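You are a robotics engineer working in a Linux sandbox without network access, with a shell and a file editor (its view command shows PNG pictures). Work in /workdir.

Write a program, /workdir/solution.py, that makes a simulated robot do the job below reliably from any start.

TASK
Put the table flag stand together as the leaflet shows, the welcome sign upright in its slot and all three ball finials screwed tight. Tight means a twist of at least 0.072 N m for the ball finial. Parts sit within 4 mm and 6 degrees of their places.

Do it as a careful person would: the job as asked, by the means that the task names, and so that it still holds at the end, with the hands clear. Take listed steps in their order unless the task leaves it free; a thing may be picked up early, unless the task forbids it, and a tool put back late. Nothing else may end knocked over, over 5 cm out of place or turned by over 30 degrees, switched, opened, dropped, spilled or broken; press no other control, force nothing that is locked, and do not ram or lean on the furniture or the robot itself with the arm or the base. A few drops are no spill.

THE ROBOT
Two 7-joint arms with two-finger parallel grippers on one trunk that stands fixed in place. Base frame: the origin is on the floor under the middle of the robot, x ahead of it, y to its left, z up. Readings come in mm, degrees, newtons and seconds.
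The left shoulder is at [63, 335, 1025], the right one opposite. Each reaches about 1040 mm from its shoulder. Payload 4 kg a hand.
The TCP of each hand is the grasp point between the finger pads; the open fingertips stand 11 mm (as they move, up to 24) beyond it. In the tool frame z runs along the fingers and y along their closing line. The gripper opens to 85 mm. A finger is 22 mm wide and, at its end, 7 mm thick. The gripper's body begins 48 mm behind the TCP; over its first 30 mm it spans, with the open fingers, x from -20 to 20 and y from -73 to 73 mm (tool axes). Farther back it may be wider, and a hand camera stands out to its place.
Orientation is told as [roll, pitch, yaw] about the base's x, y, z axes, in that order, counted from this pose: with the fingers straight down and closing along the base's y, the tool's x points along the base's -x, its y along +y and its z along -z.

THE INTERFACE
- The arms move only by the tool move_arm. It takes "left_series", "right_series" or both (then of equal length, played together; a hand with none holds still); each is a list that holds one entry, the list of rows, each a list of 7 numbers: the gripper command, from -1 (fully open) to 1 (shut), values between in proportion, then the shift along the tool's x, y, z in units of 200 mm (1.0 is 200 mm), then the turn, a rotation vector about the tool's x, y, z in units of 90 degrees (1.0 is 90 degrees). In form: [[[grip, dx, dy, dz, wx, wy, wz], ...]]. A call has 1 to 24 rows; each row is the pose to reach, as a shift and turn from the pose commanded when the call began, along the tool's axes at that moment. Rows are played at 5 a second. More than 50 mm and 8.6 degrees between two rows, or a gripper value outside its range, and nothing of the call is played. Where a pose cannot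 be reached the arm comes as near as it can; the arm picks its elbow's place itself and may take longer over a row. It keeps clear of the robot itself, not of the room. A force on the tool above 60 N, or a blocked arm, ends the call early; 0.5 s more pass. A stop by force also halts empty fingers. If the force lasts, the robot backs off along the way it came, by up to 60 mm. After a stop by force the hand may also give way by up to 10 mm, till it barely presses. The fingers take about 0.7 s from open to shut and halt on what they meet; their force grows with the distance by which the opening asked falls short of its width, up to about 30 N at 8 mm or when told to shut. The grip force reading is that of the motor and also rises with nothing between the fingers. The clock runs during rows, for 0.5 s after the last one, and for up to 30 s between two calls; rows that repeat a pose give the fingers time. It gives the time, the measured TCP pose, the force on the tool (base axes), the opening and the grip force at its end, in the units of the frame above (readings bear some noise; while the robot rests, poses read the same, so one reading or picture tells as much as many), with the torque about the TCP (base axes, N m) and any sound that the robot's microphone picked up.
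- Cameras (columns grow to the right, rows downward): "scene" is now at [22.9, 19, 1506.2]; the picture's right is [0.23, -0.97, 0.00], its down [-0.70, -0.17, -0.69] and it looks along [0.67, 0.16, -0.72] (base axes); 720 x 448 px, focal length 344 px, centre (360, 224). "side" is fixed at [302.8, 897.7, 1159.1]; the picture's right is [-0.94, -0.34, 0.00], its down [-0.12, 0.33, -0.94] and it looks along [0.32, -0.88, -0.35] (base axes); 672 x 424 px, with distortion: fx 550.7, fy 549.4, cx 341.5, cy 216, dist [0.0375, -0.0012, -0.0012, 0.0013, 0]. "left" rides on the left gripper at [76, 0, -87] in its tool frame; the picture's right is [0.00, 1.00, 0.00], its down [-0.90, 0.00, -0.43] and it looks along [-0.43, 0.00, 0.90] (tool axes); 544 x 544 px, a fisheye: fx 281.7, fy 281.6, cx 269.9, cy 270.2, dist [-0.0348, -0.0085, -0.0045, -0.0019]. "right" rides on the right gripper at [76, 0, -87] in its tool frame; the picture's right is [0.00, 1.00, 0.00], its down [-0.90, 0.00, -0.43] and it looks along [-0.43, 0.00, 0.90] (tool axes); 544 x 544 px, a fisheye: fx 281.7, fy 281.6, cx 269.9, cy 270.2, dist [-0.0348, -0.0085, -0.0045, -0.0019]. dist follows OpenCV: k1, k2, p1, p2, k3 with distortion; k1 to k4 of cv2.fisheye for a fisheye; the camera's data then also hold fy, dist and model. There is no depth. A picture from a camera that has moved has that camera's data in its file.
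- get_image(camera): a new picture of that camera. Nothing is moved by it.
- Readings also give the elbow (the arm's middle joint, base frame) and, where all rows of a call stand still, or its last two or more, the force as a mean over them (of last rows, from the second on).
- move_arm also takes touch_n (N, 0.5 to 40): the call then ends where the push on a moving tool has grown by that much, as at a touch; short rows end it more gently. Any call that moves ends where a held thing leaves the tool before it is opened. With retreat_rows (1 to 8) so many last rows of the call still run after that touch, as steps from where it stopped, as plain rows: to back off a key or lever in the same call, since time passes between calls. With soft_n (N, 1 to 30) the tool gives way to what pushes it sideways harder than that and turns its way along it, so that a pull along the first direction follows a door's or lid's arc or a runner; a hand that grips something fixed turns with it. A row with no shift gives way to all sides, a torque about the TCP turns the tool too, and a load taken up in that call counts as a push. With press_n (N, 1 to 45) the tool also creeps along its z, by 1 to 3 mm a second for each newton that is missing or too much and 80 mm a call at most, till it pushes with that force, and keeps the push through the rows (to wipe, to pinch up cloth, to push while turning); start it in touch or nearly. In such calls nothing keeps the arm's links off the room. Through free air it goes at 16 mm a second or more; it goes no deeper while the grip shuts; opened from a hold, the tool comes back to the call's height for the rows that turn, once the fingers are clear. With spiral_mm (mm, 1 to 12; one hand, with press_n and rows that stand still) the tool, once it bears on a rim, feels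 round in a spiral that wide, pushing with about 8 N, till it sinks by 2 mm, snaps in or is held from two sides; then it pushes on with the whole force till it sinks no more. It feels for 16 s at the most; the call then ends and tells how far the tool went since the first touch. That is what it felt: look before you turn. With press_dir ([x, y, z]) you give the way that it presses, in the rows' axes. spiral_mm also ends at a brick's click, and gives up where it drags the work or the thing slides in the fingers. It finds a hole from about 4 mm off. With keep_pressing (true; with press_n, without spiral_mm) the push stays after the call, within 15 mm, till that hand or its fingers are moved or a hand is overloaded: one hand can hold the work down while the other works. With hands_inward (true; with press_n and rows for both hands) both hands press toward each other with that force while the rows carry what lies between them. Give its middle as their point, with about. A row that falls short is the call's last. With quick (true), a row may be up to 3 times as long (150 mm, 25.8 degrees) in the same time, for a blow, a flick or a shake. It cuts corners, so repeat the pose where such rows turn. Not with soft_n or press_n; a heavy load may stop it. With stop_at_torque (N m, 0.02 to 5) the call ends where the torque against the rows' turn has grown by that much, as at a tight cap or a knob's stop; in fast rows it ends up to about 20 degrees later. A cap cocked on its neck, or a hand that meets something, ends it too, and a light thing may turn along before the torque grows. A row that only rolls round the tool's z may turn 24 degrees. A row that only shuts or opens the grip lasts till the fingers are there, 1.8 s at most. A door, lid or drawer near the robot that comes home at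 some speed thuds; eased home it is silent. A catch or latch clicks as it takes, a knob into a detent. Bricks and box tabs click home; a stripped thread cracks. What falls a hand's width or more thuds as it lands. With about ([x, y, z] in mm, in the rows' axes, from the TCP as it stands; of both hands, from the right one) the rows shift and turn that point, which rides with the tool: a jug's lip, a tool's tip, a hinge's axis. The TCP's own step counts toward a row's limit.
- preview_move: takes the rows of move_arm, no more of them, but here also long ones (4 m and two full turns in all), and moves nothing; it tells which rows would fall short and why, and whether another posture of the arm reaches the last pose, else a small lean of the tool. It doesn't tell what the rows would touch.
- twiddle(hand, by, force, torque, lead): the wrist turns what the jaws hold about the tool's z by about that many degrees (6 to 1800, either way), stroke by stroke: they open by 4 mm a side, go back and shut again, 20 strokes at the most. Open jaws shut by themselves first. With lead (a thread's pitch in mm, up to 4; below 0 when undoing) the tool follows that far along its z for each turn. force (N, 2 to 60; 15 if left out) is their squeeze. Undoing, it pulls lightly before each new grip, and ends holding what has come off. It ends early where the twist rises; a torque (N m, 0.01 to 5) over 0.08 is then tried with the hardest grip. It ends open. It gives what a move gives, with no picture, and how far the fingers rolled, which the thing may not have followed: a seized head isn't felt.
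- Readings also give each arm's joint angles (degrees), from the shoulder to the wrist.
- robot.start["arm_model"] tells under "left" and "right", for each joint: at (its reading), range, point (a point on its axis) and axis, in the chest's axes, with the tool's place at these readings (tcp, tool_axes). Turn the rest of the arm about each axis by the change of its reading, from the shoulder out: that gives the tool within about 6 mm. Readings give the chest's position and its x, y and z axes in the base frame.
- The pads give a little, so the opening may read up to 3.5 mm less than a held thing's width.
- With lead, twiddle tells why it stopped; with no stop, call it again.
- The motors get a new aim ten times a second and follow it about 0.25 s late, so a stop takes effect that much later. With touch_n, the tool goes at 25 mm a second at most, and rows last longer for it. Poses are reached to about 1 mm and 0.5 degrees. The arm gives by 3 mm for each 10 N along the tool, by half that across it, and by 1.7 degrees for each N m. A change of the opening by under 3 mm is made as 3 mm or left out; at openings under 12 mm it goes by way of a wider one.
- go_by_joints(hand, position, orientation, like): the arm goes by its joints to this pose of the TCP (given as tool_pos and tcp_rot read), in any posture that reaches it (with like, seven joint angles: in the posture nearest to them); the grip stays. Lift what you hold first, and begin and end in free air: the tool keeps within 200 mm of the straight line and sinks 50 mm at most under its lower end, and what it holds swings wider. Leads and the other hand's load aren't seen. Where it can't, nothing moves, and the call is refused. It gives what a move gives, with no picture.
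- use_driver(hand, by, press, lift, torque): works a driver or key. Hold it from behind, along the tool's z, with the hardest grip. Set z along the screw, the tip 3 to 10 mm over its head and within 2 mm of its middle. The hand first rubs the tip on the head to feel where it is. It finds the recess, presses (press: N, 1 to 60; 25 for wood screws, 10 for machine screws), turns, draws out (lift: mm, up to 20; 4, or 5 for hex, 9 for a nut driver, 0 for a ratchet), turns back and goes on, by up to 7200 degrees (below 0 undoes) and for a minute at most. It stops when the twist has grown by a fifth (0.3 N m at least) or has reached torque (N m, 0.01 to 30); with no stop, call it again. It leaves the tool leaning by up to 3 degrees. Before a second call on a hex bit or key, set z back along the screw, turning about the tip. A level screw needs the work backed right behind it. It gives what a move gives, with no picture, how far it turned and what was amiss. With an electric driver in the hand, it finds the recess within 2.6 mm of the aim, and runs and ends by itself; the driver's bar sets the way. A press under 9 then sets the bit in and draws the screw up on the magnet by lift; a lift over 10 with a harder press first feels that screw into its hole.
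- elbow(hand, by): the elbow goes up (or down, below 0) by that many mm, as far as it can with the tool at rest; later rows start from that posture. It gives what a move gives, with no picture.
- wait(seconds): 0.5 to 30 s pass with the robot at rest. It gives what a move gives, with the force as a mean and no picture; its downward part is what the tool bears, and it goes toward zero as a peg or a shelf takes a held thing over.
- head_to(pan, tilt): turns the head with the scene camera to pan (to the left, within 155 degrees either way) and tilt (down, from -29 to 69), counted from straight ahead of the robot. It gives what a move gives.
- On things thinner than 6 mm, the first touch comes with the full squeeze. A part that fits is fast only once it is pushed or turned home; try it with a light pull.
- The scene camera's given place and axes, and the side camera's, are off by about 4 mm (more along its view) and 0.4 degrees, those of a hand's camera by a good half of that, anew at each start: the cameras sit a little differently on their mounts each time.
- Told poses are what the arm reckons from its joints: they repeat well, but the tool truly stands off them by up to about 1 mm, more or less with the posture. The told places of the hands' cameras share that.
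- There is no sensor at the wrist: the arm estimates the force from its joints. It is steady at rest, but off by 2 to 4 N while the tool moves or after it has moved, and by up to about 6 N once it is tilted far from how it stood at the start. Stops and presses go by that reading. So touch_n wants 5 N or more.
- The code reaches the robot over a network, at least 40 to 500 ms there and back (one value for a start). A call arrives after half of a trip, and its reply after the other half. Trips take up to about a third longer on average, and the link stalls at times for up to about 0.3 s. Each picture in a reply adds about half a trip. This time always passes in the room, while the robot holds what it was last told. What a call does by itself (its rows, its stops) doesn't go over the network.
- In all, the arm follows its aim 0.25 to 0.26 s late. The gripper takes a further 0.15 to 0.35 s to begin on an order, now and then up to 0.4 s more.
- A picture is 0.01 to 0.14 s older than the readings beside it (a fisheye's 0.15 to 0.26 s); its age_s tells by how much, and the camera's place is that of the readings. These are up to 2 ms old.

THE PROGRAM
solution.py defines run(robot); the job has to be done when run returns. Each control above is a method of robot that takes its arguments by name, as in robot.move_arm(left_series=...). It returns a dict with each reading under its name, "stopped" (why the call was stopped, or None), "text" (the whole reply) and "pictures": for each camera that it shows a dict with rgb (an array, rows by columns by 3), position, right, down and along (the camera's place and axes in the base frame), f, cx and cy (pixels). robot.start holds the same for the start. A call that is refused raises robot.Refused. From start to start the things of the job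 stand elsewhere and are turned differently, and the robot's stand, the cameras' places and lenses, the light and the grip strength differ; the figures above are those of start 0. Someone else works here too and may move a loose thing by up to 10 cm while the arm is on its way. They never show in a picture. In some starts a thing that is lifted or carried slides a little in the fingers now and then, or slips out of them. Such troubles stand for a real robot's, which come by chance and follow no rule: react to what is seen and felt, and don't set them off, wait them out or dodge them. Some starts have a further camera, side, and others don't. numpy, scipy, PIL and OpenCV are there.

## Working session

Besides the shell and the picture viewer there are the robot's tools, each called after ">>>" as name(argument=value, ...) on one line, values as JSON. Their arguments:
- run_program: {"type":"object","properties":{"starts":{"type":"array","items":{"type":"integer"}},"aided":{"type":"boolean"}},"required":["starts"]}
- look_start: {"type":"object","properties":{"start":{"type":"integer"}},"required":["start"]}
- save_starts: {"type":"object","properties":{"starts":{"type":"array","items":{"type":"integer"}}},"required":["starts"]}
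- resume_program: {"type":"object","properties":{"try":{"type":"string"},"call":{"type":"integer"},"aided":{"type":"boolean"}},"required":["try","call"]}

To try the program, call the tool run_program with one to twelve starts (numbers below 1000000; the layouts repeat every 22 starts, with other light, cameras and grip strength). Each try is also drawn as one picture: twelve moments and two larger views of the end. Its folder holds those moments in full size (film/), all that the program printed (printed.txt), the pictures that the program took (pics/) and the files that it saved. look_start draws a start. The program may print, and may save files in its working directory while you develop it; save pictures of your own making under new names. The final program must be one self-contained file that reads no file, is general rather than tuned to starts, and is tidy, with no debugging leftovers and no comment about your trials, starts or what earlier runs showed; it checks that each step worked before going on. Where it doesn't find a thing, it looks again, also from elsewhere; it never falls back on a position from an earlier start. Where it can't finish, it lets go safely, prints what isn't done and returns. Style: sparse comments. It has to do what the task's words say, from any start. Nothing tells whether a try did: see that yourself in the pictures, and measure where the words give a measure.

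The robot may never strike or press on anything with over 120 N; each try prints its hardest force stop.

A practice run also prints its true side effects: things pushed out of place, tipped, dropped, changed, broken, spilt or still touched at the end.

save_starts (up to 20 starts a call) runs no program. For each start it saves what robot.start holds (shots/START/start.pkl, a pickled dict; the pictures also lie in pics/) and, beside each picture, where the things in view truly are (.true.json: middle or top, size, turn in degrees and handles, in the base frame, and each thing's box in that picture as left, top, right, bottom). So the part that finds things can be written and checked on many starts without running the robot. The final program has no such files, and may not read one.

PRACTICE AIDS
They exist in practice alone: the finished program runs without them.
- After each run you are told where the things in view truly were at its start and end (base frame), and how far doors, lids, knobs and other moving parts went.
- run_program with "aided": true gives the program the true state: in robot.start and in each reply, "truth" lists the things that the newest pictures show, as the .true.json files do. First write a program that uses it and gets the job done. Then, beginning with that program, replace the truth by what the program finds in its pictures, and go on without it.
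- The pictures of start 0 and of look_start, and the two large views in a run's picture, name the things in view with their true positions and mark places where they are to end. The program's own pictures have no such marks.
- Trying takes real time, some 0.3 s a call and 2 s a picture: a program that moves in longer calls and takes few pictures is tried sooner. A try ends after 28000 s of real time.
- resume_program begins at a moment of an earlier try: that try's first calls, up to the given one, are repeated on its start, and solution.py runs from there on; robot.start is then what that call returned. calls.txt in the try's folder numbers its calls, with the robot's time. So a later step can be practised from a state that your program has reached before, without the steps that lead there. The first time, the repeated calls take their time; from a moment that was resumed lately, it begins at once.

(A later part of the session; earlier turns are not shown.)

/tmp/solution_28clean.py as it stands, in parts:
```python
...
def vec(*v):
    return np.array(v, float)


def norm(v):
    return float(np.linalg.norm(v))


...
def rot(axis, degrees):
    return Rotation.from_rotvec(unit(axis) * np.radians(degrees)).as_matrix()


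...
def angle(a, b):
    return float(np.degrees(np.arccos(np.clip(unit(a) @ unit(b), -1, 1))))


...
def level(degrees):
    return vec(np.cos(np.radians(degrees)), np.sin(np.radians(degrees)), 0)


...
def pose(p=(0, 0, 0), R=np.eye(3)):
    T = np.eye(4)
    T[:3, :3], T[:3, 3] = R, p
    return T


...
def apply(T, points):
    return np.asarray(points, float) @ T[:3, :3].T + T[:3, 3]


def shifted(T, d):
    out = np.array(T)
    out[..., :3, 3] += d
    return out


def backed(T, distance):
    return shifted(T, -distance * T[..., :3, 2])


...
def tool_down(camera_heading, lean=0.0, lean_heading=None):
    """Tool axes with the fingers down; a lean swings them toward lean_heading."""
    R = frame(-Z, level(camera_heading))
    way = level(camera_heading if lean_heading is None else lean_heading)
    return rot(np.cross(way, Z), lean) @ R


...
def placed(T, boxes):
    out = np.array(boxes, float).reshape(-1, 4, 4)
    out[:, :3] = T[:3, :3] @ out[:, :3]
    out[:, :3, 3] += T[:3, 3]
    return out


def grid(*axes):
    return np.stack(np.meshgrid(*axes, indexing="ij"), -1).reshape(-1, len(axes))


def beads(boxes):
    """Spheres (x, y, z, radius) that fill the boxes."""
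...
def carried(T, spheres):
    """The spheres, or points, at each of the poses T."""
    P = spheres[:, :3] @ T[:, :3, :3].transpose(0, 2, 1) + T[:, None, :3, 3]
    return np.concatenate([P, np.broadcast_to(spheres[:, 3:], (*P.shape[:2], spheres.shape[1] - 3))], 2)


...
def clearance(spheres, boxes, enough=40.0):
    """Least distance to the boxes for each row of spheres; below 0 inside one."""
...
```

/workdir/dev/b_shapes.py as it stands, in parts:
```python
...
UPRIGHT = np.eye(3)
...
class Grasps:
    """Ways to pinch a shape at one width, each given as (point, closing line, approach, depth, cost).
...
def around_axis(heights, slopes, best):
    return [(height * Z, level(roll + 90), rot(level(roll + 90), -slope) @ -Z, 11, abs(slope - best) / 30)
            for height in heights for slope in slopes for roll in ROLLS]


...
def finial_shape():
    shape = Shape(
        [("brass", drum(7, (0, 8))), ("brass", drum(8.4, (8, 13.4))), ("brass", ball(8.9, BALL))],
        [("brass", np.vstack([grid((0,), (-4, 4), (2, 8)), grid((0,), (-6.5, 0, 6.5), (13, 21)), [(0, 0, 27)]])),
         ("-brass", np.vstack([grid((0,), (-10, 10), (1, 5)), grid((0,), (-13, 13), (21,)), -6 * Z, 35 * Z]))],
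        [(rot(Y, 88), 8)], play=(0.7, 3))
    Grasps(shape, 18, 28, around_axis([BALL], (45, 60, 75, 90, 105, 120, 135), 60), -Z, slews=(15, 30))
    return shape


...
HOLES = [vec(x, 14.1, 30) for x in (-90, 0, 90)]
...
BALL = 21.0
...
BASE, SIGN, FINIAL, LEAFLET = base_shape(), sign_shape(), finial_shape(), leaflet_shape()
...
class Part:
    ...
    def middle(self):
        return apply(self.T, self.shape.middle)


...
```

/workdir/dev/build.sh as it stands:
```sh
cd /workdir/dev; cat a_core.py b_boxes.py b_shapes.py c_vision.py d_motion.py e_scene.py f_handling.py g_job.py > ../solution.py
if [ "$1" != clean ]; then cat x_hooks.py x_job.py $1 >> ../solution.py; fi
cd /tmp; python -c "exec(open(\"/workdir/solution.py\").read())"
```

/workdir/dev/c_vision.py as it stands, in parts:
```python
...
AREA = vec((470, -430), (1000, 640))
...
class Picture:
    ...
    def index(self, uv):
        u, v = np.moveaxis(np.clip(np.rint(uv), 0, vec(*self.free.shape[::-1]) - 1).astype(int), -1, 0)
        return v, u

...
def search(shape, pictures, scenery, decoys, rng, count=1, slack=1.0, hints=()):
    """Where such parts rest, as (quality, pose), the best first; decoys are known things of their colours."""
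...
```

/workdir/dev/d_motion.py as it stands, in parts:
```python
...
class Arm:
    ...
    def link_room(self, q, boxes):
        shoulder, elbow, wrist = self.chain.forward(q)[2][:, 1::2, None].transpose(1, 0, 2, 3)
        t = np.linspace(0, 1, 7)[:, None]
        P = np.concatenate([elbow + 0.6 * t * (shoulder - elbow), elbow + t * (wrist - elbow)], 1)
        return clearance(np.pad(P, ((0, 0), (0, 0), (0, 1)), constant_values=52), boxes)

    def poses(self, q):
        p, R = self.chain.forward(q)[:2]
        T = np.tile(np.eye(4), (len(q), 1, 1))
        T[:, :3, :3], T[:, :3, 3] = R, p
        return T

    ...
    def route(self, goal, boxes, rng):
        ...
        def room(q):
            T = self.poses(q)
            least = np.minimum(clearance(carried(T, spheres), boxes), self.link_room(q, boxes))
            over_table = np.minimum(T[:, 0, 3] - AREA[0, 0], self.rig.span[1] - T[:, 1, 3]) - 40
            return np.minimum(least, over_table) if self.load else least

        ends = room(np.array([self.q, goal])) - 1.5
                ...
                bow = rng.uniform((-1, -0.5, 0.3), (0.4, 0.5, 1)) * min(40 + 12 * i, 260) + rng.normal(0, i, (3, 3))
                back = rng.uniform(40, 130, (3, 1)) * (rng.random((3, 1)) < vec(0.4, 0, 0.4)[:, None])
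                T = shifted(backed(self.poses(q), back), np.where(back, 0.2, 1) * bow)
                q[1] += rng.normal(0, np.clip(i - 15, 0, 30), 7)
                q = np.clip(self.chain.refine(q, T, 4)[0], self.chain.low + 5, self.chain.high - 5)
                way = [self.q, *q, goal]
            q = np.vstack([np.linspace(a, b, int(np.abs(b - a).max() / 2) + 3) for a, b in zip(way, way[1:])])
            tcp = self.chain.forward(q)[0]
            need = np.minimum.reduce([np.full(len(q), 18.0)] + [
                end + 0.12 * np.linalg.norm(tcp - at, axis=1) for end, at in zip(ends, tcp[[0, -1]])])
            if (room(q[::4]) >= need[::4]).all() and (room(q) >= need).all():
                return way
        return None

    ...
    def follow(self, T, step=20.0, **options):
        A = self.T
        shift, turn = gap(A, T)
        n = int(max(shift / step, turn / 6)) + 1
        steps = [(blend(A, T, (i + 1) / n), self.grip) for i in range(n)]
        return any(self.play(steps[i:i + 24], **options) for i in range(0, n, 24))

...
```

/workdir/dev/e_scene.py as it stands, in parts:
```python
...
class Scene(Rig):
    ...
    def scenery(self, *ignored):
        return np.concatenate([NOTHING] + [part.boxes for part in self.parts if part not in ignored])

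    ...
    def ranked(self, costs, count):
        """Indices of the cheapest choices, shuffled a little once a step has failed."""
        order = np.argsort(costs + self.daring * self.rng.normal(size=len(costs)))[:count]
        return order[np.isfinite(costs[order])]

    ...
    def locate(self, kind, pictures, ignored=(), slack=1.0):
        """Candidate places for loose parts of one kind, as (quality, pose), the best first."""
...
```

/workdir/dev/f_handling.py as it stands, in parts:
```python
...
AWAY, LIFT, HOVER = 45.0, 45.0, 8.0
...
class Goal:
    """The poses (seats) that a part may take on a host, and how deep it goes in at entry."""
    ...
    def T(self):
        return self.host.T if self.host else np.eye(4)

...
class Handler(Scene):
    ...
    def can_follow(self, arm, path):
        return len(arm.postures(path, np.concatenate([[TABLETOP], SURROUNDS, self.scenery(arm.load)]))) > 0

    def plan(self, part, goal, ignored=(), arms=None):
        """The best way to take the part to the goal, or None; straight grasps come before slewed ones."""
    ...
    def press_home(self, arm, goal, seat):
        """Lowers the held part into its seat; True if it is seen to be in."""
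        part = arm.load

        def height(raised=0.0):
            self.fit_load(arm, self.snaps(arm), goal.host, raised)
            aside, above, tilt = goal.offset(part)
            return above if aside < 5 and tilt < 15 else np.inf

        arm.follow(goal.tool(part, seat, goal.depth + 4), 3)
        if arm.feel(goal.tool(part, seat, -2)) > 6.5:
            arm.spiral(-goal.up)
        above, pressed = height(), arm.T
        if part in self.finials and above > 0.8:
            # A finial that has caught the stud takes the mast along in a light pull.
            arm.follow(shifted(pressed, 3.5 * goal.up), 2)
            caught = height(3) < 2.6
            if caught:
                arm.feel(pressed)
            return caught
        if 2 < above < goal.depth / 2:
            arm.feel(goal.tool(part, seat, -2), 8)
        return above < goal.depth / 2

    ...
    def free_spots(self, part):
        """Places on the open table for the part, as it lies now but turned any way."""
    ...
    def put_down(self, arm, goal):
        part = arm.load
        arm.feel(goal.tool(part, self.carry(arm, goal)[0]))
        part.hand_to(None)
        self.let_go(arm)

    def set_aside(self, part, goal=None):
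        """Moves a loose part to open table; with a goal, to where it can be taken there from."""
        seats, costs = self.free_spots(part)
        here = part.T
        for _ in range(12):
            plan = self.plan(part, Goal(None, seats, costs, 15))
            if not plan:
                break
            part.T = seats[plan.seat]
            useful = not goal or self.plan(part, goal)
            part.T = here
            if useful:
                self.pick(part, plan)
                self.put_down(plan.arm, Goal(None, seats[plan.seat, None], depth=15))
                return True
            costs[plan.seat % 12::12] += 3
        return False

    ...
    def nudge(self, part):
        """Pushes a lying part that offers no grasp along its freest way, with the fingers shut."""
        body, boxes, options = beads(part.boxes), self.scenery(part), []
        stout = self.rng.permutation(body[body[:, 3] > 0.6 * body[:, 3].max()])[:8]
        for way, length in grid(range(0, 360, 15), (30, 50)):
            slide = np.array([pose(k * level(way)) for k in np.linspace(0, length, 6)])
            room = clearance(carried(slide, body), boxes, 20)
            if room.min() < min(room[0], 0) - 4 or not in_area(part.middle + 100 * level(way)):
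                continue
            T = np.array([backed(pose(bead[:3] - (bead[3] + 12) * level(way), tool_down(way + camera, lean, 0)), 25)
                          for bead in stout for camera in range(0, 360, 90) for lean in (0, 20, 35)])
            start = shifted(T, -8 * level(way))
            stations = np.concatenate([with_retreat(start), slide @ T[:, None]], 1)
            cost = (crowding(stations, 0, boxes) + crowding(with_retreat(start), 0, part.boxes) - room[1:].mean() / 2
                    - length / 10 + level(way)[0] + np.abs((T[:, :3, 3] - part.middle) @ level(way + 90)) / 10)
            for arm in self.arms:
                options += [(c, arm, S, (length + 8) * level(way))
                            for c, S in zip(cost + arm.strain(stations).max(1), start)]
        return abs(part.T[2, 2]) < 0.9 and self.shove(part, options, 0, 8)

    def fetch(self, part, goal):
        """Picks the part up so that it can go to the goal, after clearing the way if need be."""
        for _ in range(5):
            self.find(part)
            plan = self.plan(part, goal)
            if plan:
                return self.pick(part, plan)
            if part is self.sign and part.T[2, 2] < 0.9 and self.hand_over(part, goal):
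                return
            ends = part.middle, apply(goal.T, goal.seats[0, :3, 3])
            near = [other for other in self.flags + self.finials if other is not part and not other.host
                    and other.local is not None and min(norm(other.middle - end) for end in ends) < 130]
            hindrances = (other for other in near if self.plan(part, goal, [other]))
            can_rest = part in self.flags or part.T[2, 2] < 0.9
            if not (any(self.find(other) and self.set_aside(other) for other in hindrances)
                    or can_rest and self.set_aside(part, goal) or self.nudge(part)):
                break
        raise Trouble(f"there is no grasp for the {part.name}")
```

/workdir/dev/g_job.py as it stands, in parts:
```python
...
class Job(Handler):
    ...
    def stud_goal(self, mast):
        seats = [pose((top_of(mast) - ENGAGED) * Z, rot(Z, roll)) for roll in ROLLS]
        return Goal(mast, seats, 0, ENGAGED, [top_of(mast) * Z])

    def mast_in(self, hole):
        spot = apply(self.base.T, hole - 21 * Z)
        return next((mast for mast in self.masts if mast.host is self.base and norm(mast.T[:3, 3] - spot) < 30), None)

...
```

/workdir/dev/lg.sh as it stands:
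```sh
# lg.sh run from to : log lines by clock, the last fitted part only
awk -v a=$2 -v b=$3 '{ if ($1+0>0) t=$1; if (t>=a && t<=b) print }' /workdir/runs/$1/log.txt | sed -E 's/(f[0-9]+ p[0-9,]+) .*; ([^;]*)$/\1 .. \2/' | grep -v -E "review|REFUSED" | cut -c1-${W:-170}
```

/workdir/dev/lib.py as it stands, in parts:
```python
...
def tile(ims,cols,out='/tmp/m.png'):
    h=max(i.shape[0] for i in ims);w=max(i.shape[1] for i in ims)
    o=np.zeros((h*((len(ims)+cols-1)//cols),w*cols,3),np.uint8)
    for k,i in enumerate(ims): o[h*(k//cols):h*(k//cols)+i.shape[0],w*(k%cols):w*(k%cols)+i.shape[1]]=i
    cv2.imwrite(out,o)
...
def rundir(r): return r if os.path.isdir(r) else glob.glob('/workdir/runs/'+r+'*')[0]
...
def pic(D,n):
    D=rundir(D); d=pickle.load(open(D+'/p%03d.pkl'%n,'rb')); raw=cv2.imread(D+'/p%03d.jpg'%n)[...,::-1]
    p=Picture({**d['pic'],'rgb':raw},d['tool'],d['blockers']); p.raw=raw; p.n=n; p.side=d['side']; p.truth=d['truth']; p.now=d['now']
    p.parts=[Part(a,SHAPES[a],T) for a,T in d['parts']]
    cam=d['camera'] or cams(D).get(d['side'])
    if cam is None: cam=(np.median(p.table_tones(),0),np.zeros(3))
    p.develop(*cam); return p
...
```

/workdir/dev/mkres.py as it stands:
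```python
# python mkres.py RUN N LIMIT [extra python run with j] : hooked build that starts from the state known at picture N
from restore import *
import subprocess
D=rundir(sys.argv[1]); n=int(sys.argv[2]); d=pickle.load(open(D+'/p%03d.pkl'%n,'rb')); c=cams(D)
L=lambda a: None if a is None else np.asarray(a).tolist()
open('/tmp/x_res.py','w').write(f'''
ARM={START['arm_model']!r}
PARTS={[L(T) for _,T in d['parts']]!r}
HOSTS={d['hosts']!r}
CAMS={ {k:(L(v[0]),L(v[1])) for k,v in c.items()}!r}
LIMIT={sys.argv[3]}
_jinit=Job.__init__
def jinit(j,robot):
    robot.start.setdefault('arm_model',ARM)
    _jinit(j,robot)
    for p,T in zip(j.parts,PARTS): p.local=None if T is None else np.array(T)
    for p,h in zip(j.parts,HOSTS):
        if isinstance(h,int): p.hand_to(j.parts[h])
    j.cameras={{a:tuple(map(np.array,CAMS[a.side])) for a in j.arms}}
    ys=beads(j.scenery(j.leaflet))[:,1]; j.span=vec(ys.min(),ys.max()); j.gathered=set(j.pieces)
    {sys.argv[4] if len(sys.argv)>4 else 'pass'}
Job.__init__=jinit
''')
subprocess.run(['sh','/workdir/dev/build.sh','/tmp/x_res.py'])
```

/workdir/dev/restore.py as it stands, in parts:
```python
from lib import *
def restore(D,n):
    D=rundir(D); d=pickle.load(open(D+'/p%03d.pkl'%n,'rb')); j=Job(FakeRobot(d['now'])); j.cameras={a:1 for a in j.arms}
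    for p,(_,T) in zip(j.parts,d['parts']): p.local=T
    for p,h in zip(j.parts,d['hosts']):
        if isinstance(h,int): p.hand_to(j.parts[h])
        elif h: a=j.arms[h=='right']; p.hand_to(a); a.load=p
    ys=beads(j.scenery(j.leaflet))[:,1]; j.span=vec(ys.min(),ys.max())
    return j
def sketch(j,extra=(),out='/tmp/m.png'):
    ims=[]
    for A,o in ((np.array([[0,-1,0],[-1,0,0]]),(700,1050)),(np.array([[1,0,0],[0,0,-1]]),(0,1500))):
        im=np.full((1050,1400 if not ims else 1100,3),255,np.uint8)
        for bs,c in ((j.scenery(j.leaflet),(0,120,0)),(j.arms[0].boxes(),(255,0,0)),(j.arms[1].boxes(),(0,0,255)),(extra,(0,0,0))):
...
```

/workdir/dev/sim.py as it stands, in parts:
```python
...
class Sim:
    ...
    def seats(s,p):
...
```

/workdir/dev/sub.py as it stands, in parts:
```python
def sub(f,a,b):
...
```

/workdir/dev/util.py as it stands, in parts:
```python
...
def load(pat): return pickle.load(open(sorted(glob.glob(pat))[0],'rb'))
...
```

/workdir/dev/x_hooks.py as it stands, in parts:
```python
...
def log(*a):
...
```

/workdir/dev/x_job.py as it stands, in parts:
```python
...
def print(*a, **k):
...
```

View /tmp/m.png

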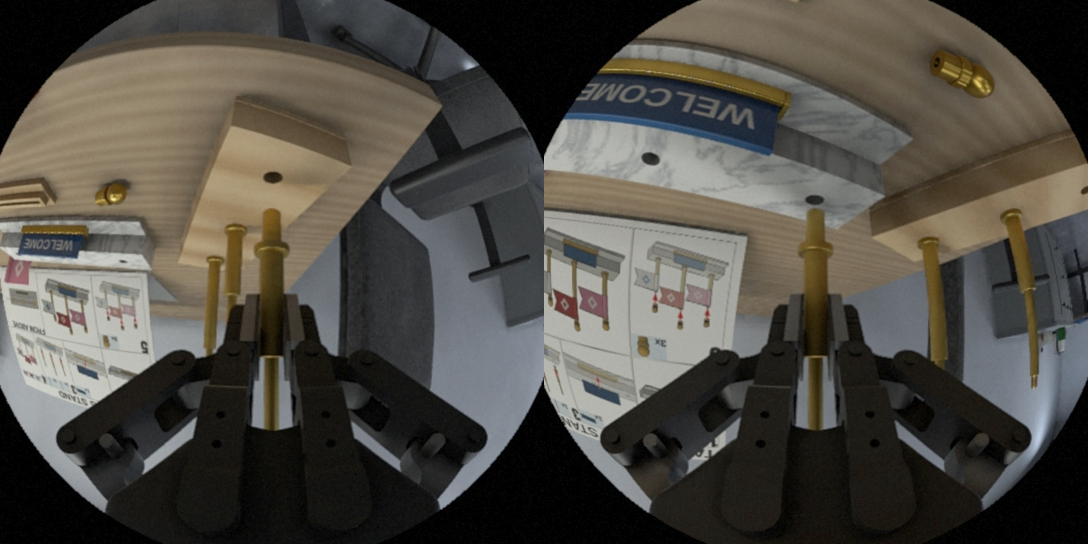

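```bash
cd /workdir/dev; export OMP_NUM_THREADS=1; W=220 sh lg.sh 035_start76 520 720; grep REFUSED ../runs/035_start76/log.txt | cut -c1-120; python - <<'E'
from lib import *
D=rundir('035_start76')
for n in range(68,78):
    d=pickle.load(open(D+'/p%03d.pkl'%n,'rb'))
    print(n,d['side'],'%.0f'%d['now']['clock'],d['now']['left_tool_pos'],d['now']['right_tool_pos'],[(t['name'][:7],t['centre'],t['yaw']) for t in d['truth'] if 'mast' in t['name'] or 'base' in t['name']])
E
```

```text
   524  close_in right open 11.5 off [ 0.  -0.1  0.2] F [-0.6, 2.5, -4.1] | f18 p57 short  74/119 d[ 0.5 -2.5 -0. ] err [-0.3 -1.1 -0.7] yaw 162/13 tilt 0/0
   527  fit_load f19 p58 short  66/103 d[ 0.9 -1.  -0.2] err [-0.  -0.5 -0.7] tilt 1/1
   533  carry True lean 45
   561  fit_load f20 p59,60,61 .. short  61/104 38/61 42/56 d[-0.8 -0.5  0.7] err [-0.5 -1.7  0.2] tilt 1/0
   562  carry False lean 44
   564  fit_load f21 p62,63 .. short  56/102 37/57 d[-0.5 -0.1  0.1] err [-0.1 -1.5  0.1] tilt 0/1
   566  carry False lean 44
   568  fit_load f22 p64,65 .. short  63/103 46/60 d[-0.4 -0.2 -0.1] err [-1.3 -1.7 -0.1] tilt 0/1
   574  fit_load f23 p66,67 .. short  39/70 20/25 d[-0.2 -0.4 -1. ] err [-0.9 -2.  -1.2] tilt 0/1
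   574  offset [ 0.7 -1.   0.4]
   581  offset [ 0.2 -1.3  0.7]
   581  confirm f24 p68,69 .. short  86/111 51/66 d[-0.3 -0.1 -0.9] err [-1.3 -1.6 -1.4] tilt 1/0
   581 STEP ['set a mast'] cpu 38
   599 examine tall mast True p71 [729.7 335.9 833.6] err [-2.3 -1.1  0.6] yaw 133/13 tilt 0/0
   599 pick tall mast left w12 slew 0 lean 45 [727.4 345.6 815.6]
   616  close_in left open 12.0 off [-0.2 -0.1 -0.6] F [0.8, 1.7, 2.2] | f25 p72 tall m 79/121 d[ 2.2 -0.2  0. ] err [-0.1 -1.3  0.7] yaw 133/13 tilt 0/0
   619  fit_load f26 p73 tall m 62/97 d[-0.3 -1.1  0.1] err [ 0.1 -3.4  1. ] tilt 1/0
   628  carry True lean 46
   635  fit_load f27 p74,75 .. tall m 67/88 88/118 d[-1.   0.3 -0.4] err [ 1.5 -1.2  0.3] tilt 2/2
Could not set a mast: the base isn't where it was
   684 examine base True p79 [717.6 107.6 756.4] err [-0.4 -0.4  1.4] yaw 101/102 tilt 0/0
   684  inspect f28 p78,79 .. welcom 26/37 14/16 d[0.3 0.2 0.2] err [0.1 0.7 0.2] yaw -79/-78 tilt 1/0
   684  inspect f29 p78,79 .. short  28/53 51/84 d[ 0.1 -1.2 -0.2] err [ 0.4 -0.2 -0.7] tilt 1/0
   684  inspect f30 p78,79 .. short  15/35 35/61 d[ 0.1 -0.2  0.5] err [ 0.5 -0.4  0. ] tilt 1/0
   684 STEP ['set a mast'] cpu 43
   697  carry True lean 45
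   718  fit_load f31 p80,81,82 .. tall m 62/88 40/51 41/51 d[ 0.  -0.1  0. ] err [1.3 0.6 0.3] tilt 1/0
   248 REFUSED go_by_joints it found no way there; nothing moved [726.9 224.  957.1] [ 18.2  64.7 -35.   43.7  -7.6  36.
   257 REFUSED go_by_joints it found no way there; nothing moved [818.4 170.1 993.7] [ 16.9  61.6 -40.9  57.3 -88.6 -18.
   260 REFUSED go_by_joints it found no way there; nothing moved [818.4 170.1 993.7] [ 16.9  61.6 -40.9  57.3 -88.6 -18.
   980 REFUSED go_by_joints it found no way there; nothing moved [ 862.7  -13.8 1061. ] [  9.   50.  -34.2  68.3 -77.3 -
   983 REFUSED go_by_joints it found no way there; nothing moved [ 862.7  -13.8 1061. ] [  9.   50.  -34.2  68.3 -77.3 -
  1519 REFUSED go_by_joints it found no way there; nothing moved [597.5 277.3 866. ] [ 11.1  75.6 -50.5  81.9  39.1 -19.
  1528 REFUSED go_by_joints it found no way there; nothing moved [665.9  95.6 971.6] [   2.6   94.2  -62.4   98.5   33.5
  1543 REFUSED go_by_joints it found no way there; nothing moved [ 698.4  739.7 1371. ] [-49.8  58.5 -70.6  76.3  -2.6 -
  1548 REFUSED go_by_joints it found no way there; nothing moved [ 749.1  407.4 1397. ] [-36.8  64.  -51.4  64.4  60.9 -
68 right 580 [686.4, 303.3, 830.0] [693.1, 193.2, 847.1] [('flag st', [738.0, 129.0, 755.0], 90.0), ('short m', [724.0, 219.0, 818.0], 26.0), ('tall ma', [732.0, 337.0, 833.0], 13.0), ('short m', [723.0, 39.0, 818.0], 109.0), ('mast ho', [664.0, 322.0, 754.0], -77.0)]
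69 left 581 [686.4, 303.2, 830.0] [693.1, 193.2, 847.3] [('flag st', [738.0, 129.0, 755.0], 90.0), ('short m', [724.0, 219.0, 818.0], 26.0), ('tall ma', [732.0, 337.0, 833.0], 13.0), ('short m', [723.0, 39.0, 818.0], 109.0), ('mast ho', [664.0, 322.0, 754.0], -77.0)]
70 left 594 [621.4, 372.5, 972.7] [429.8, -449.6, 1049.9] [('flag st', [738.0, 129.0, 755.0], 90.0), ('short m', [724.0, 219.0, 818.0], 26.0), ('tall ma', [732.0, 337.0, 833.0], 13.0), ('short m', [723.0, 39.0, 818.0], 109.0), ('mast ho', [664.0, 322.0, 754.0], -77.0)]
71 left 599 [621.0, 241.0, 937.8] [429.8, -449.6, 1049.9] [('flag st', [738.0, 129.0, 755.0], 90.0), ('short m', [724.0, 219.0, 818.0], 26.0), ('tall ma', [732.0, 337.0, 833.0], 13.0), ('short m', [723.0, 39.0, 818.0], 109.0), ('mast ho', [664.0, 322.0, 754.0], -77.0)]
72 left 611 [720.3, 377.7, 848.2] [429.8, -449.6, 1049.9] [('flag st', [738.0, 129.0, 755.0], 90.0), ('short m', [724.0, 219.0, 818.0], 26.0), ('tall ma', [732.0, 337.0, 833.0], 13.0), ('short m', [723.0, 39.0, 818.0], 109.0), ('mast ho', [664.0, 322.0, 754.0], -77.0)]
73 left 619 [729.9, 345.4, 860.3] [429.9, -449.6, 1049.9] [('flag st', [738.0, 129.0, 755.0], 90.0), ('short m', [724.0, 219.0, 818.0], 26.0), ('tall ma', [732.0, 338.0, 878.0], 13.0), ('short m', [723.0, 39.0, 818.0], 109.0), ('mast ho', [664.0, 322.0, 754.0], -77.0)]
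74 left 629 [713.5, 133.0, 859.7] [429.3, -449.7, 1050.1] [('flag st', [718.0, 107.0, 755.0], 102.0), ('short m', [692.0, 189.0, 818.0], 28.0), ('tall ma', [721.0, 131.0, 878.0], 75.0), ('short m', [722.0, 17.0, 818.0], 114.0), ('mast ho', [664.0, 322.0, 754.0], -77.0)]
75 right 635 [713.5, 132.9, 859.7] [617.4, 42.5, 829.3] [('flag st', [718.0, 107.0, 755.0], 102.0), ('short m', [692.0, 189.0, 818.0], 28.0), ('tall ma', [721.0, 131.0, 878.0], 75.0), ('short m', [722.0, 17.0, 818.0], 114.0), ('mast ho', [664.0, 322.0, 754.0], -77.0)]
76 right 652 [560.0, 291.5, 1019.8] [603.1, 146.6, 939.8] [('flag st', [718.0, 108.0, 755.0], 102.0), ('short m', [686.0, 193.0, 818.0], 28.0), ('tall ma', [540.0, 291.0, 1023.0], -90.0), ('short m', [722.0, 16.0, 818.0], 115.0), ('mast ho', [664.0, 322.0, 754.0], -77.0)]
77 right 662 [560.0, 291.5, 1019.8] [724.1, -29.2, 838.9] [('flag st', [718.0, 108.0, 755.0], 102.0), ('short m', [686.0, 193.0, 818.0], 28.0), ('tall ma', [540.0, 291.0, 1023.0], -90.0), ('short m', [722.0, 16.0, 818.0], 115.0), ('mast ho', [664.0, 322.0, 754.0], -77.0)]
```

```bash
cd /workdir/dev; export OMP_NUM_THREADS=1; mkdir -p old35; cp [a-g]_*.py old35/; cat sub.py; python - <<'E'
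from sub import sub
sub('d_motion.py','''            T = self.poses(q)
            least = np.minimum(clearance(carried(T, spheres), boxes), self.link_room(q, boxes))
            over_table = np.minimum(T[:, 0, 3] - AREA[0, 0], self.rig.span[1] - T[:, 1, 3]) - 40
            return np.minimum(least, over_table) if self.load else least
''','''            T = self.poses(q)
            over_table = np.minimum(T[:, 0, 3] - AREA[0, 0], self.rig.span[1] - T[:, 1, 3]) - 40
            return np.column_stack([clearance(carried(T, spheres), boxes), self.link_room(q, boxes)]
                                   + [over_table] * bool(self.load))
''')
sub('d_motion.py','''            need = np.minimum.reduce([np.full(len(q), 18.0)] + [
                end + 0.12 * np.linalg.norm(tcp - at, axis=1) for end, at in zip(ends, tcp[[0, -1]])])
''','''            gone = np.linalg.norm(tcp[:, None] - tcp[[0, -1]], axis=2, keepdims=True)
            need = (ends + 0.12 * gone).min(1, initial=18)
''')
sub('f_handling.py','''            arm.follow(shifted(pressed, 3.5 * goal.up), 2)
            caught = height(3) < 2.6
''','''            for rise in (0, 4):
                arm.follow(shifted(pressed, rise * goal.up), 2)
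            caught = height(4) < min(above, 2.5) + 1.5
''')
sub('b_shapes.py','''        [(rot(Y, 88), 8)], play=(0.7, 3))
    Grasps(shape, 18, 28, around_axis([BALL], (45, 60, 75, 90, 105, 120, 135), 60), -Z, slews=(15, 30))
''','''        [(rot(Y, 88), 8), (UPRIGHT, 0)], play=(0.7, 3))
    Grasps(shape, 18, 28, around_axis([BALL], (45, 60, 75, 90, 105, 120, 135), 60), -Z, slews=(15, 30))
    Grasps(shape, 30, 38, [(15 * Z + aside * level(roll + 90), Z, level(roll), 6, 6 + abs(aside) / 2)
                           for roll in ROLLS for aside in (-5, 0, 5)], 0 * Z, bite=2.5, slews=(15, 30))
''')
sub('f_handling.py','''                self.put_down(plan.arm, Goal(None, seats[plan.seat, None], depth=15))
''','''                costs[plan.seat] -= 20
                self.put_down(plan.arm, Goal(None, seats, costs, 15))
''')
E
cat tex.py
```

```text
def sub(f,a,b):
    f='/workdir/dev/'+f; s=open(f).read(); assert s.count(a)==1,(f,a,s.count(a)); open(f,'w').write(s.replace(a,b))
from restore import *
import re
from collections import defaultdict
R=defaultdict(list)
for D in sys.argv[1:]:
  for l in open(D+'/log.txt'):
    m=re.search(r'examine (.*) (True|False) p(\d+)',l)
    if m:
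        n=int(m.group(3)); ps=[pic(D,k) for k in (n-1,n)]
        d=pickle.load(open(D+'/p%03d.pkl'%n,'rb'))
        if 'hosts' in d: j=restore(D,n)
        else:
            j=Job(FakeRobot(d['now']))
            for p,(_,T) in zip(j.parts,d['parts']): p.local=T
        c=vec(*map(float,re.search(r'\[(.*?)\]',l).group(1).split()))
        part=min((p for p in j.parts if p.name==m.group(1) and p.local is not None),key=lambda p:norm(p.middle-c))
        f=j.locate([part],ps,slack=1.5); d=[norm(apply(T,part.shape.middle)-c) for _,T in f]
        R[part.name].append('%.0f/%.0f'%(100*max([q for (q,_),e in zip(f,d) if e<8],default=0),100*max([q for (q,_),e in zip(f,d) if e>=8],default=0)))
for k,v in R.items(): print(k,' '.join(v))
```

```bash
cd /workdir/dev; export OMP_NUM_THREADS=1; python - <<'E'
from sub import sub
sub('f_handling.py','''            # A finial that has caught the stud takes the mast along in a light pull.
            for rise in (0, 4):
                arm.follow(shifted(pressed, rise * goal.up), 2)
            caught = height(4) < min(above, 2.5) + 1.5
''','''            # A finial that has caught the stud takes the mast along in a light pull, once the arm's give is undone.
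            for _ in range(2):
                arm.follow(shifted(pressed, 4 * goal.up), 2)
            caught = height(3.5) < min(above, 2.5) + 1.5
''')
sub('f_handling.py','''        stout = self.rng.permutation(body[body[:, 3] > 0.6 * body[:, 3].max()])[:8]
''','''        stout = self.rng.choice(body[body[:, 3] > 0.6 * body[:, 3].max()], 250)
        hands = np.array([backed(pose(R=tool_down(*angles)), 25)
                          for angles in self.rng.uniform((0, 0, -110), (360, 65, 110), (250, 3))])
''')
sub('f_handling.py','''            T = np.array([backed(pose(bead[:3] - (bead[3] + 12) * level(way), tool_down(way + camera, lean, 0)), 25)
                          for bead in stout for camera in range(0, 360, 90) for lean in (0, 20, 35)])
''','''            aside = self.rng.uniform((0, -9, -2), (0, 9, 4), (250, 3)) @ rot(Z, way).T
            T = shifted(hands, stout[:, :3] - (stout[:, 3:] + 12) * level(way) + aside)
''')
sub('f_handling.py','''        return abs(part.T[2, 2]) < 0.9 and self.shove(part, options, 0, 8)
''','''        return (part in self.finials or abs(part.T[2, 2]) < 0.9) and self.shove(part, options, 0, 8)
''')
sub('f_handling.py','''            can_rest = part in self.flags or part.T[2, 2] < 0.9
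''','''            can_rest = part in self.flags + self.finials or part.T[2, 2] < 0.9
''')
E
cat > tstuck.py <<'E'
from restore import *
import re,collections
rng=np.random.default_rng(1); C=collections.Counter()
for D in sorted(glob.glob('/workdir/runs/035_*'))[int(sys.argv[1])::2]:
    L=open(D+'/log.txt').read(); L=L[L.index("STEP ['put a finial on']"):]
    n=int(re.search(r'examine ball finial True p(\d+)',L).group(1)); j=restore(D,n)
    homes=[f.middle for f in j.finials]; f=j.finials[0]; keep=f.T
    goal=j.stud_goal(j.mast_in(HOLES[2])); got=0; t0=time.time()
    while got<6:
        p=homes[rng.integers(3)]*(1,1,0)+(0,0,748)+rng.normal(0,(45,45,0))
        f.T=pose(p,rot(Z,rng.uniform(0,360))@rot(Y,88))
        r=clearance(beads(f.boxes)[None],j.scenery(f))[0]
        if not(-.5<r<1.5 and f.middle[0]>495): continue
        got+=1; res='none'
        if j.plan(f,goal): res='direct'
        else:
            pl=j.plan(f,Goal(None,*j.free_spots(f),15))
            if pl: res='aside%d'%pl.grasps.width
            else:
                def shove(part,options,o,force):
                    for i in j.ranked(np.array([x[0] for x in options]),20):
                        _,arm,T,s=options[i]
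                        if j.can_follow(arm,[backed(T,AWAY),T,shifted(T,s)]): return True
                j.shove=shove
                if j.nudge(f): res='nudge'
        C[res]+=1; print(D[-7:],n,f.middle,res,end=' | ',flush=True)
    print('%.0f s'%(time.time()-t0))
print(C)
E
(python tstuck.py 0 > /tmp/s0.txt 2>&1 &  python tstuck.py 1 > /tmp/s1.txt 2>&1; wait); cat /tmp/s0.txt /tmp/s1.txt | sed -E 's/start//g; s/ +/ /g'
```

```text
74 106 [723.81 286.75 748.52] direct | 74 106 [565.42 147.08 748.52] aside30 | 74 106 [670.76 81.5 748.52] aside30 | 74 106 [637.87 106.28 748.52] aside30 | 74 106 [527.7 159.33 748.52] direct | 74 106 [622.41 118.62 748.52] direct | 10 s
76 127 [656.7 152.11 748.52] none | 76 127 [650.65 78.64 748.52] direct | 76 127 [571.76 86.21 748.52] direct | 76 127 [657.82 100.73 748.52] none | 76 127 [582.93 141.68 748.52] direct | 76 127 [655.56 153.85 748.52] none | 27 s
78 99 [678.51 129.68 748.52] aside30 | 78 99 [614.96 149.75 748.52] aside30 | 78 99 [619.37 131.68 748.52] aside30 | 78 99 [586.64 197.55 748.52] aside30 | 78 99 [543.11 259.63 748.52] aside30 | 78 99 [629.39 -12.61 748.52] direct | 14 s
80 115 [658.95 173.79 748.52] direct | 80 115 [ 649.86 -112.14 748.52] aside30 | 80 115 [679.84 179.48 748.52] direct | 80 115 [568.52 195.43 748.52] aside30 | 80 115 [657.91 133.96 748.52] aside18 | 80 115 [556.35 189.12 748.52] aside30 | 12 s
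82 132 [622.15 105.06 748.52] direct | 82 132 [599.32 158.44 748.52] direct | 82 132 [ 672.28 -155.88 748.52] aside30 | 82 132 [600.57 -64.79 748.52] aside30 | 82 132 [599.13 129.35 748.52] aside30 | 82 132 [640.6 115.5 748.52] direct | 10 s
84 104 [692.76 120.26 748.52] direct | 84 104 [554.77 136.76 748.52] direct | 84 104 [582.27 156.1 748.52] aside30 | 84 104 [677.74 106.1 748.52] aside30 | 84 104 [673.72 86.84 748.52] direct | 84 104 [697.74 88.61 748.52] aside30 | 11 s
Counter({'aside30': 17, 'direct': 15, 'none': 3, 'aside18': 1})
75 107 [542.24 222.24 748.52] direct | 75 107 [565.75 351.67 748.52] none | 75 107 [527.49 257.31 748.52] aside30 | 75 107 [546.45 255.32 748.52] aside30 | 75 107 [557.06 192.18 748.52] direct | 75 107 [596.71 177.15 748.52] aside30 | 15 s
77 110 [601.17 110.61 748.52] aside30 | 77 110 [603.76 172.28 748.52] aside30 | 77 110 [573.66 142.98 748.52] direct | 77 110 [588.62 88.32 748.52] direct | 77 110 [605.03 166.02 748.52] aside30 | 77 110 [568.28 186.79 748.52] aside30 | 13 s
79 116 [568.71 180.65 748.52] direct | 79 116 [507.53 144.59 748.52] direct | 79 116 [499.85 180.22 748.52] aside30 | 79 116 [ 614.12 -182.07 748.52] aside30 | 79 116 [509.67 189.17 748.52] direct | 79 116 [660.27 -78.05 748.52] aside30 | 9 s
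81 100 [561.52 368.92 748.52] direct | 81 100 [540.61 258.13 748.52] direct | 81 100 [515.36 296.85 748.52] direct | 81 100 [583.16 327.13 748.52] direct | 81 100 [579.82 377.83 748.52] direct | 81 100 [560.16 350.54 748.52] direct | 2 s
83 140 [566.69 -6.81 748.52] aside30 | 83 140 [546.95 41.25 748.52] direct | 83 140 [567.63 -9.78 748.52] aside30 | 83 140 [500.43 228.18 748.52] direct | 83 140 [527.92 247.52 748.52] aside30 | 83 140 [575.87 11.92 748.52] direct | 11 s
Traceback (most recent call last):
 File "/workdir/dev/tstuck.py", line 7, in <module>
 homes=[f.middle for f in j.finials]; f=j.finials[0]; keep=f.T
 ^^^^^^^^
 File "/workdir/dev/b_shapes.py", line 214, in middle
 return apply(self.T, self.shape.middle)
 File "/workdir/dev/a_core.py", line 74, in apply
 return np.asarray(points, float) @ T[:3, :3].T + T[:3, 3]
 ~^^^^^^^^
TypeError: 'NoneType' object is not subscriptable
```

```bash
cd /workdir/dev; export OMP_NUM_THREADS=1; cat > t_tmp.py <<'E'
from restore import *
ims=[]
for D,n,p in (('035_start78',204,None),('035_start82',294,None),('035_start76',127,(656.7,152.1)),('035_start75',107,(565.75,351.67))):
    j=restore(D,n); f=next(f for f in j.finials if not f.host)
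    if p: 
        best=max(range(0,360,10),key=lambda a:-abs(.5-clearance(beads(placed(pose((*p,748),rot(Z,a)@rot(Y,88))@pose(-15*Z),FINIAL.boxes))[None],j.scenery(f))[0]))
        f.T=pose((*p,748),rot(Z,best)@rot(Y,88))@pose(-15*Z)
    pl=j.plan(f,Goal(None,*j.free_spots(f),15))
    def shove(part,options,o,force):
        print(' options',sum(np.isfinite(x[0]) for x in options),len(options))
        for i in j.ranked(np.array([x[0] for x in options]),20):
            _,arm,T,s=options[i]
            if j.can_follow(arm,[backed(T,AWAY),T,shifted(T,s)]): print(' push',s,'lean',angle(T[:3,2],-Z)); return True
    j.shove=shove; t0=time.time()
    print(D,f.middle,pl and (pl.grasps.width,pl.grasps.slew,pl.cost),j.nudge(f),time.time()-t0)
    im=np.full((500,500,3),255,np.uint8)
    for B in j.scenery(j.leaflet): cv2.polylines(im,[cv2.convexHull(np.int32((apply(B,grid((-1,1),(-1,1),(-1,1))*B[3,:3])-f.middle)@np.array([[0,-2,0],[-2,0,0]]).T+250))],True,(0,120,0) if B[2,3]<790 else (200,0,200),1,cv2.LINE_AA)
    ims.append(im)
tile(ims,2)
E
python t_tmp.py
```

```text
 options 1 13000
 push [ 9.84 36.71  0.  ] lean 25.816883362231476
035_start78 [756.98 -75.85 748.34] (30, np.int64(30), np.float64(14.864155060804055)) True 8.721509218215942
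 options 96 13000
 push [-58.   0.   0.] lean 50.69641011430092
035_start82 [594.63 206.99 749.01] None True 7.730218172073364
 options 0 7500
035_start76 [656.68 152.04 748.  ] None None 5.575838565826416
 options 1 6000
 push [58.  0.  0.] lean 4.303770134828042
035_start75 [565.77 351.61 748.  ] (18, 0.0, np.float64(1.8499134886396382)) True 4.306668758392334
```

View /tmp/m.png

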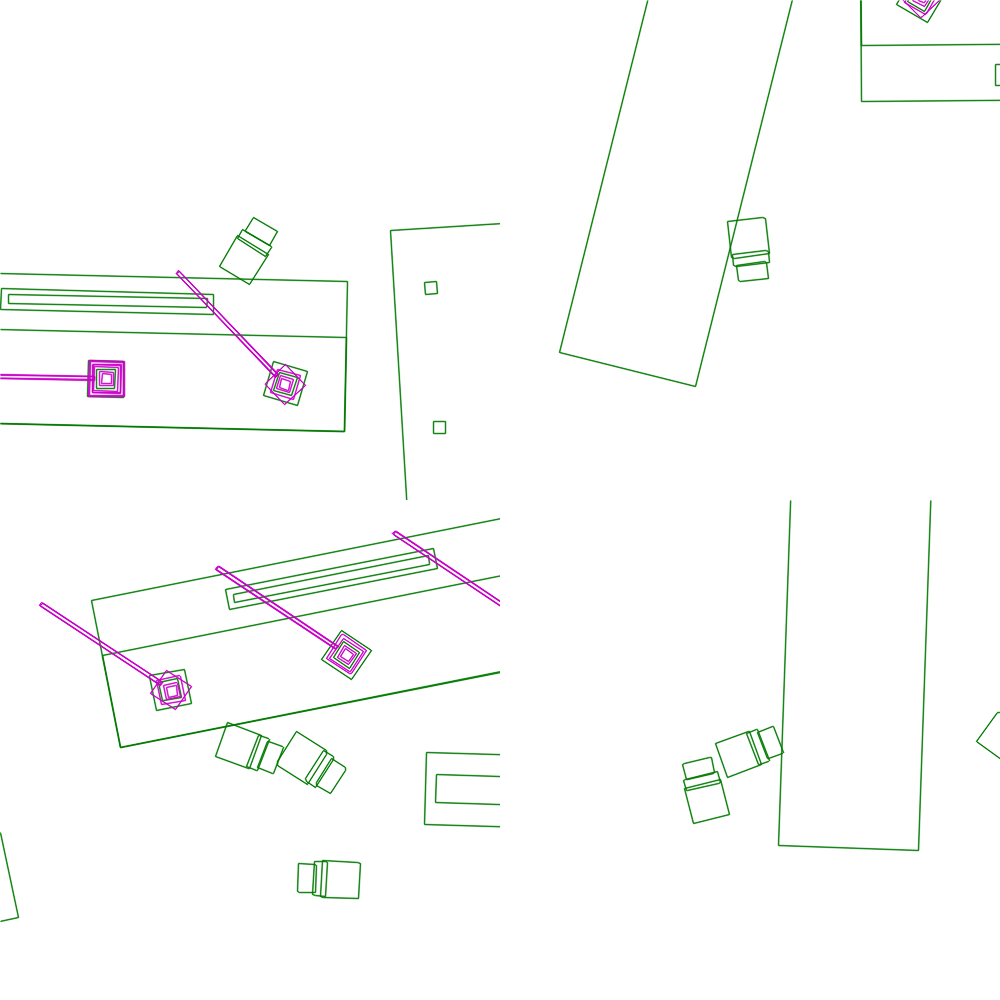

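```bash
cd /workdir/dev; export OMP_NUM_THREADS=1; cat > tfin.py <<'E'
from restore import *
import re
for D in sorted(glob.glob('/workdir/runs/035_*')+glob.glob('/workdir/runs/031_*'))[int(sys.argv[1])::2]:
  out=[]
  for l in open(D+'/log.txt'):
    m=re.search(r'examine (ball finial) (True) p(\d+)',l)
    if m:
        n=int(m.group(3)); ps=[pic(D,k) for k in (n-1,n)]; j=restore(D,n)
        c=vec(*map(float,re.search(r'\[(.*?)\]',l).group(1).split()))
        part=min((p for p in j.finials if p.local is not None),key=lambda p:norm(p.middle-c))
        ts=[t for t in ps[0].truth+ps[1].truth if t['name']=='ball finial']
        if not ts: continue
        t=min(ts,key=lambda t:norm(c-t['centre']))
        f=j.locate([part],ps,slack=1.5); f=[(q,T) for q,T in f if norm(apply(T,FINIAL.middle)-c)<25]
        if not f: out.append('NONE'); continue
        q,T=f[0]; e=norm(apply(T,FINIAL.middle)-t['centre']); dt=angle(T[:3,2],Z)-t['tilt']
        out.append('%.0f'%(100*q)+(' [p%d e%.1f tilt %.0f/%s]'%(n,e,angle(T[:3,2],Z),t['tilt']) if e>3.2 or abs(dt)>10 or t['tilt']<45 else ''))
  print(D[-11:],*out,flush=True)
E
(python tfin.py 0 > /tmp/s0.txt 2>&1 &  python tfin.py 1 > /tmp/s1.txt 2>&1; wait); cat /tmp/s0.txt /tmp/s1.txt
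```

```text
031_start54 61 75 67 66 67
031_start57 76 74 76
031_start59
031_start61 69 70 73 67 66
031_start63 66 66 71 73
031_start66 71 72 76
035_start74 66 67 72 69 70 74
035_start76 64 72 62 68 56 73
035_start78 64 72 66 72 73 69 74 65 70 75
035_start80 63 76 70 65
035_start82 67 71 65 72 69 [p231 e1.4 tilt 0/0] 61 [p233 e1.9 tilt 1/0] 65 [p246 e1.4 tilt 2/0] 66 [p251 e1.1 tilt 4/0] 72
035_start84 70 76 71
031_start55 71 69 71 65 73
031_start58 56 72 71 60
031_start60 65 65 71 70
031_start62 75 78 79
031_start64 71 58 69 72 63
031_start73 70 75 68
035_start75 74 62 71 68
035_start77 61 63 70 74
035_start79 63 68 61 55
035_start81 68 66 63
035_start83 58 70 62 61 74 60 58
035_start85 69 70 68 73
```

```bash
cd /workdir/dev; export OMP_NUM_THREADS=1; for x in "035_start82 294" "035_start78 204" "035_start82 233"; do set -- $x; echo $x $(grep get_image ../runs/$1/calls.txt | sed -n "$2p"); done; python mkres.py 035_start78 204 2750 'j.tight={f for f in j.finials if f.host}'; W=150 sh lg.sh 035_start78 1900 2300 | grep -E "STEP|examine|Could"
```

```text
035_start82 294 1328 2636.1 s get_image
035_start78 204 939 1953.3 s get_image
035_start82 233 1061 2096.6 s get_image
  1953 examine ball finial True p204 [755.2 -77.8 748.8] err [-0.8  0.2 -0.2] yaw -32/-121 tilt 91/88
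Could not put a finial on: there is no grasp for the ball finial
  1982 examine base True p206 [704.5  -3.5 756. ] err [-1.5  1.5  1. ] yaw 89/88 tilt 0/0
  1982 STEP ['put a finial on'] cpu 133
  2010 examine ball finial True p208 [755.5 -77.6 748.4] err [-0.5  0.4 -0.6] yaw -30/-121 tilt 89/88
Could not put a finial on: there is no grasp for the ball finial
  2025 examine base True p210 [705.1  -4.2 754.8] err [-0.9  0.8 -0.2] yaw 89/88 tilt 0/0
  2025 STEP ['put a finial on'] cpu 139
  2054 examine ball finial True p212 [755.6 -77.5 747.6] err [-0.4  0.5 -1.4] yaw -31/-121 tilt 90/88
Could not put a finial on: there is no grasp for the ball finial
  2172 examine base True p226 [705.9  -5.2 754.2] err [-0.1 -0.2 -0.8] yaw 88/88 tilt 0/0
  2172 STEP ['put a finial on'] cpu 153
  2196 examine ball finial True p228 [755.8 -78.3 747.7] err [-0.2 -0.3 -1.3] yaw -31/-121 tilt 89/88
Could not put a finial on: there is no grasp for the ball finial
  2219 examine base True p230 [703.7  -4.8 754.6] err [-2.3  0.2 -0.4] yaw 89/88 tilt 0/0
  2219 STEP ['put a finial on'] cpu 159
  2249 examine ball finial True p232 [756.2 -76.5 747.7] err [ 0.2  1.5 -1.3] yaw -32/-121 tilt 89/88
Could not put a finial on: there is no grasp for the ball finial
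  2270 examine base True p234 [704.9  -4.5 754.9] err [-1.1  0.5 -0.1] yaw 88/88 tilt 0/0
  2270 STEP ['put a finial on'] cpu 165
  2292 examine ball finial True p236 [755.7 -77.  747.5] err [-0.3  1.  -1.5] yaw -31/-121 tilt 89/88
Could not put a finial on: there is no grasp for the ball finial
```

>>> resume_program(try="035_start78", call=939, aided=true)

```text
start 78: the program ran to its end; ended at 2674 s after 308 calls; force stops 0; side effects: none; picture: runs/036_start78/film.png
truly, at the start (base frame, mm): flag stand base middle [706.0, -6.0, 755.0], turned 89.0 degrees; short mast middle [634.0, 201.0, 816.0], turned 29.0 degrees; pink flag middle [716.0, -293.0, 767.0], turned 3.0 degrees; tall mast middle [756.0, 269.0, 833.0], turned 29.0 degrees; red flag middle [591.0, -127.0, 744.0], turned 9.0 degrees; short mast middle [695.0, 235.0, 816.0], turned 29.0 degrees; white flag middle [756.0, -215.0, 781.0], turned 0.0 degrees; welcome sign middle [590.0, -32.0, 766.0], turned -102.0 degrees; ball finial middle [817.0, 109.0, 749.0], turned -84.0 degrees; ball finial middle [594.0, 116.0, 749.0], turned 62.0 degrees; ball finial middle [550.0, 240.0, 749.0], turned 43.0 degrees; mast holder middle [695.0, 235.0, 754.0], turned -61.0 degrees; sign holder middle [590.0, -32.0, 748.0], turned -102.0 degrees; flag holder middle [669.0, -206.0, 761.0], turned -87.0 degrees
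truly, at the end (base frame, mm): flag stand base middle [706.0, -5.0, 755.0], turned 88.0 degrees; short mast middle [695.0, 85.0, 818.0], turned 64.0 degrees; pink flag middle [690.0, -60.0, 851.0], turned 88.0 degrees; tall mast middle [692.0, -5.0, 835.0], turned 31.0 degrees; red flag middle [693.0, 30.0, 886.0], turned 89.0 degrees; short mast middle [689.0, -95.0, 818.0], turned 93.0 degrees; white flag middle [694.0, 120.0, 851.0], turned 92.0 degrees; welcome sign middle [729.0, -6.0, 766.0], turned -92.0 degrees; ball finial middle [695.0, 85.0, 894.0], turned -161.0 degrees; ball finial middle [692.0, -5.0, 929.0], turned -140.0 degrees; ball finial middle [689.0, -95.0, 894.0], turned 49.0 degrees
2674 The flag stand is together.
2674 cpu 51 pictures 64
```

```bash
cd /workdir/dev; export OMP_NUM_THREADS=1; W=170 sh lg.sh 036_start78 1950 2160 | cut -c1-170; grep -E "^ +26[0-9][0-9] +inspect" ../runs/036_start78/log.txt | grep -o -E "(base|white|red fl|pink f) [^;]*" | sed -E 's/ [0-9/ ]+ d\[[^]]*\]//' | tail -8;  python mkres.py 035_start82 233 2500 'j.tight={f for f in j.finials if f.host}'
```

```text
  1977 examine base True p2 [705.1  -4.3 754.7] err [-0.9  0.7 -0.3] yaw 88/88 tilt 1/0
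  1977 presence ball finial 0.00 [1, 2]
  1999 examine ball finial False p4 [757.  -75.8 748.3] err [  65.   -70.8 -180.7] yaw -31/-164 tilt 91/0
  1999 survey 
  2098  survey []
  2122 examine base True p18 [705.9  -5.6 754.5] err [-0.1 -0.6 -0.5] yaw 88/88 tilt 0/0
  2122  inspect f1 p17,18 .. welcom 4/16 5/11 d[-1.5 -1.1  0.6] err [ 0.1 -1.4  0.6] yaw -92/-92 tilt 3/6
  2122  inspect f3 p17,18 .. ball f 20/36 15/31 d[ 0.1 -0.2 -0. ] err [-0.5 -0.7 -0.1] tilt 0/0
  2122  inspect f4 p17,18 .. pink f 92/116 112/154 d[-0.3  0.7 -0.4] err [-0.1 -1.   0. ] yaw 45/45 tilt 1/2
  2122  inspect f5 p17,18 .. ball f 16/26 3/11 d[0.7 0.1 0. ] err [-0.7 -1.5 -0.1] tilt 0/0
  2122 STEP ['put a finial on'] cpu 15
  2147 examine ball finial True p20 [642.7 152.6 749. ] err [-0.3  0.6  0. ] yaw -176/94 tilt 90/88
  2147 set_aside ball finial
  2147 pick ball finial left w30 slew 15 lean 22 [640.9 154.4 767.8]
red fl err [1.7 1.4 0.3] yaw 89/89 tilt 0/180
base err [0.2 0.9 0.6] yaw 88/88 tilt 0/0
base err [0.3 0.9 0.1] yaw 88/88 tilt 0/0
red fl err [-0.1  1.   0.3] yaw 90/89 tilt 0/180
base err [0.1 0.8 0.4] yaw 88/88 tilt 0/0
pink f err [0.1 1.1 0.4] yaw 89/88 tilt 0/0
base err [0.4 0.9 0.3] yaw 88/88 tilt 0/0
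white err [-0.3  0.9  0.9] yaw 91/92 tilt 0/0
```

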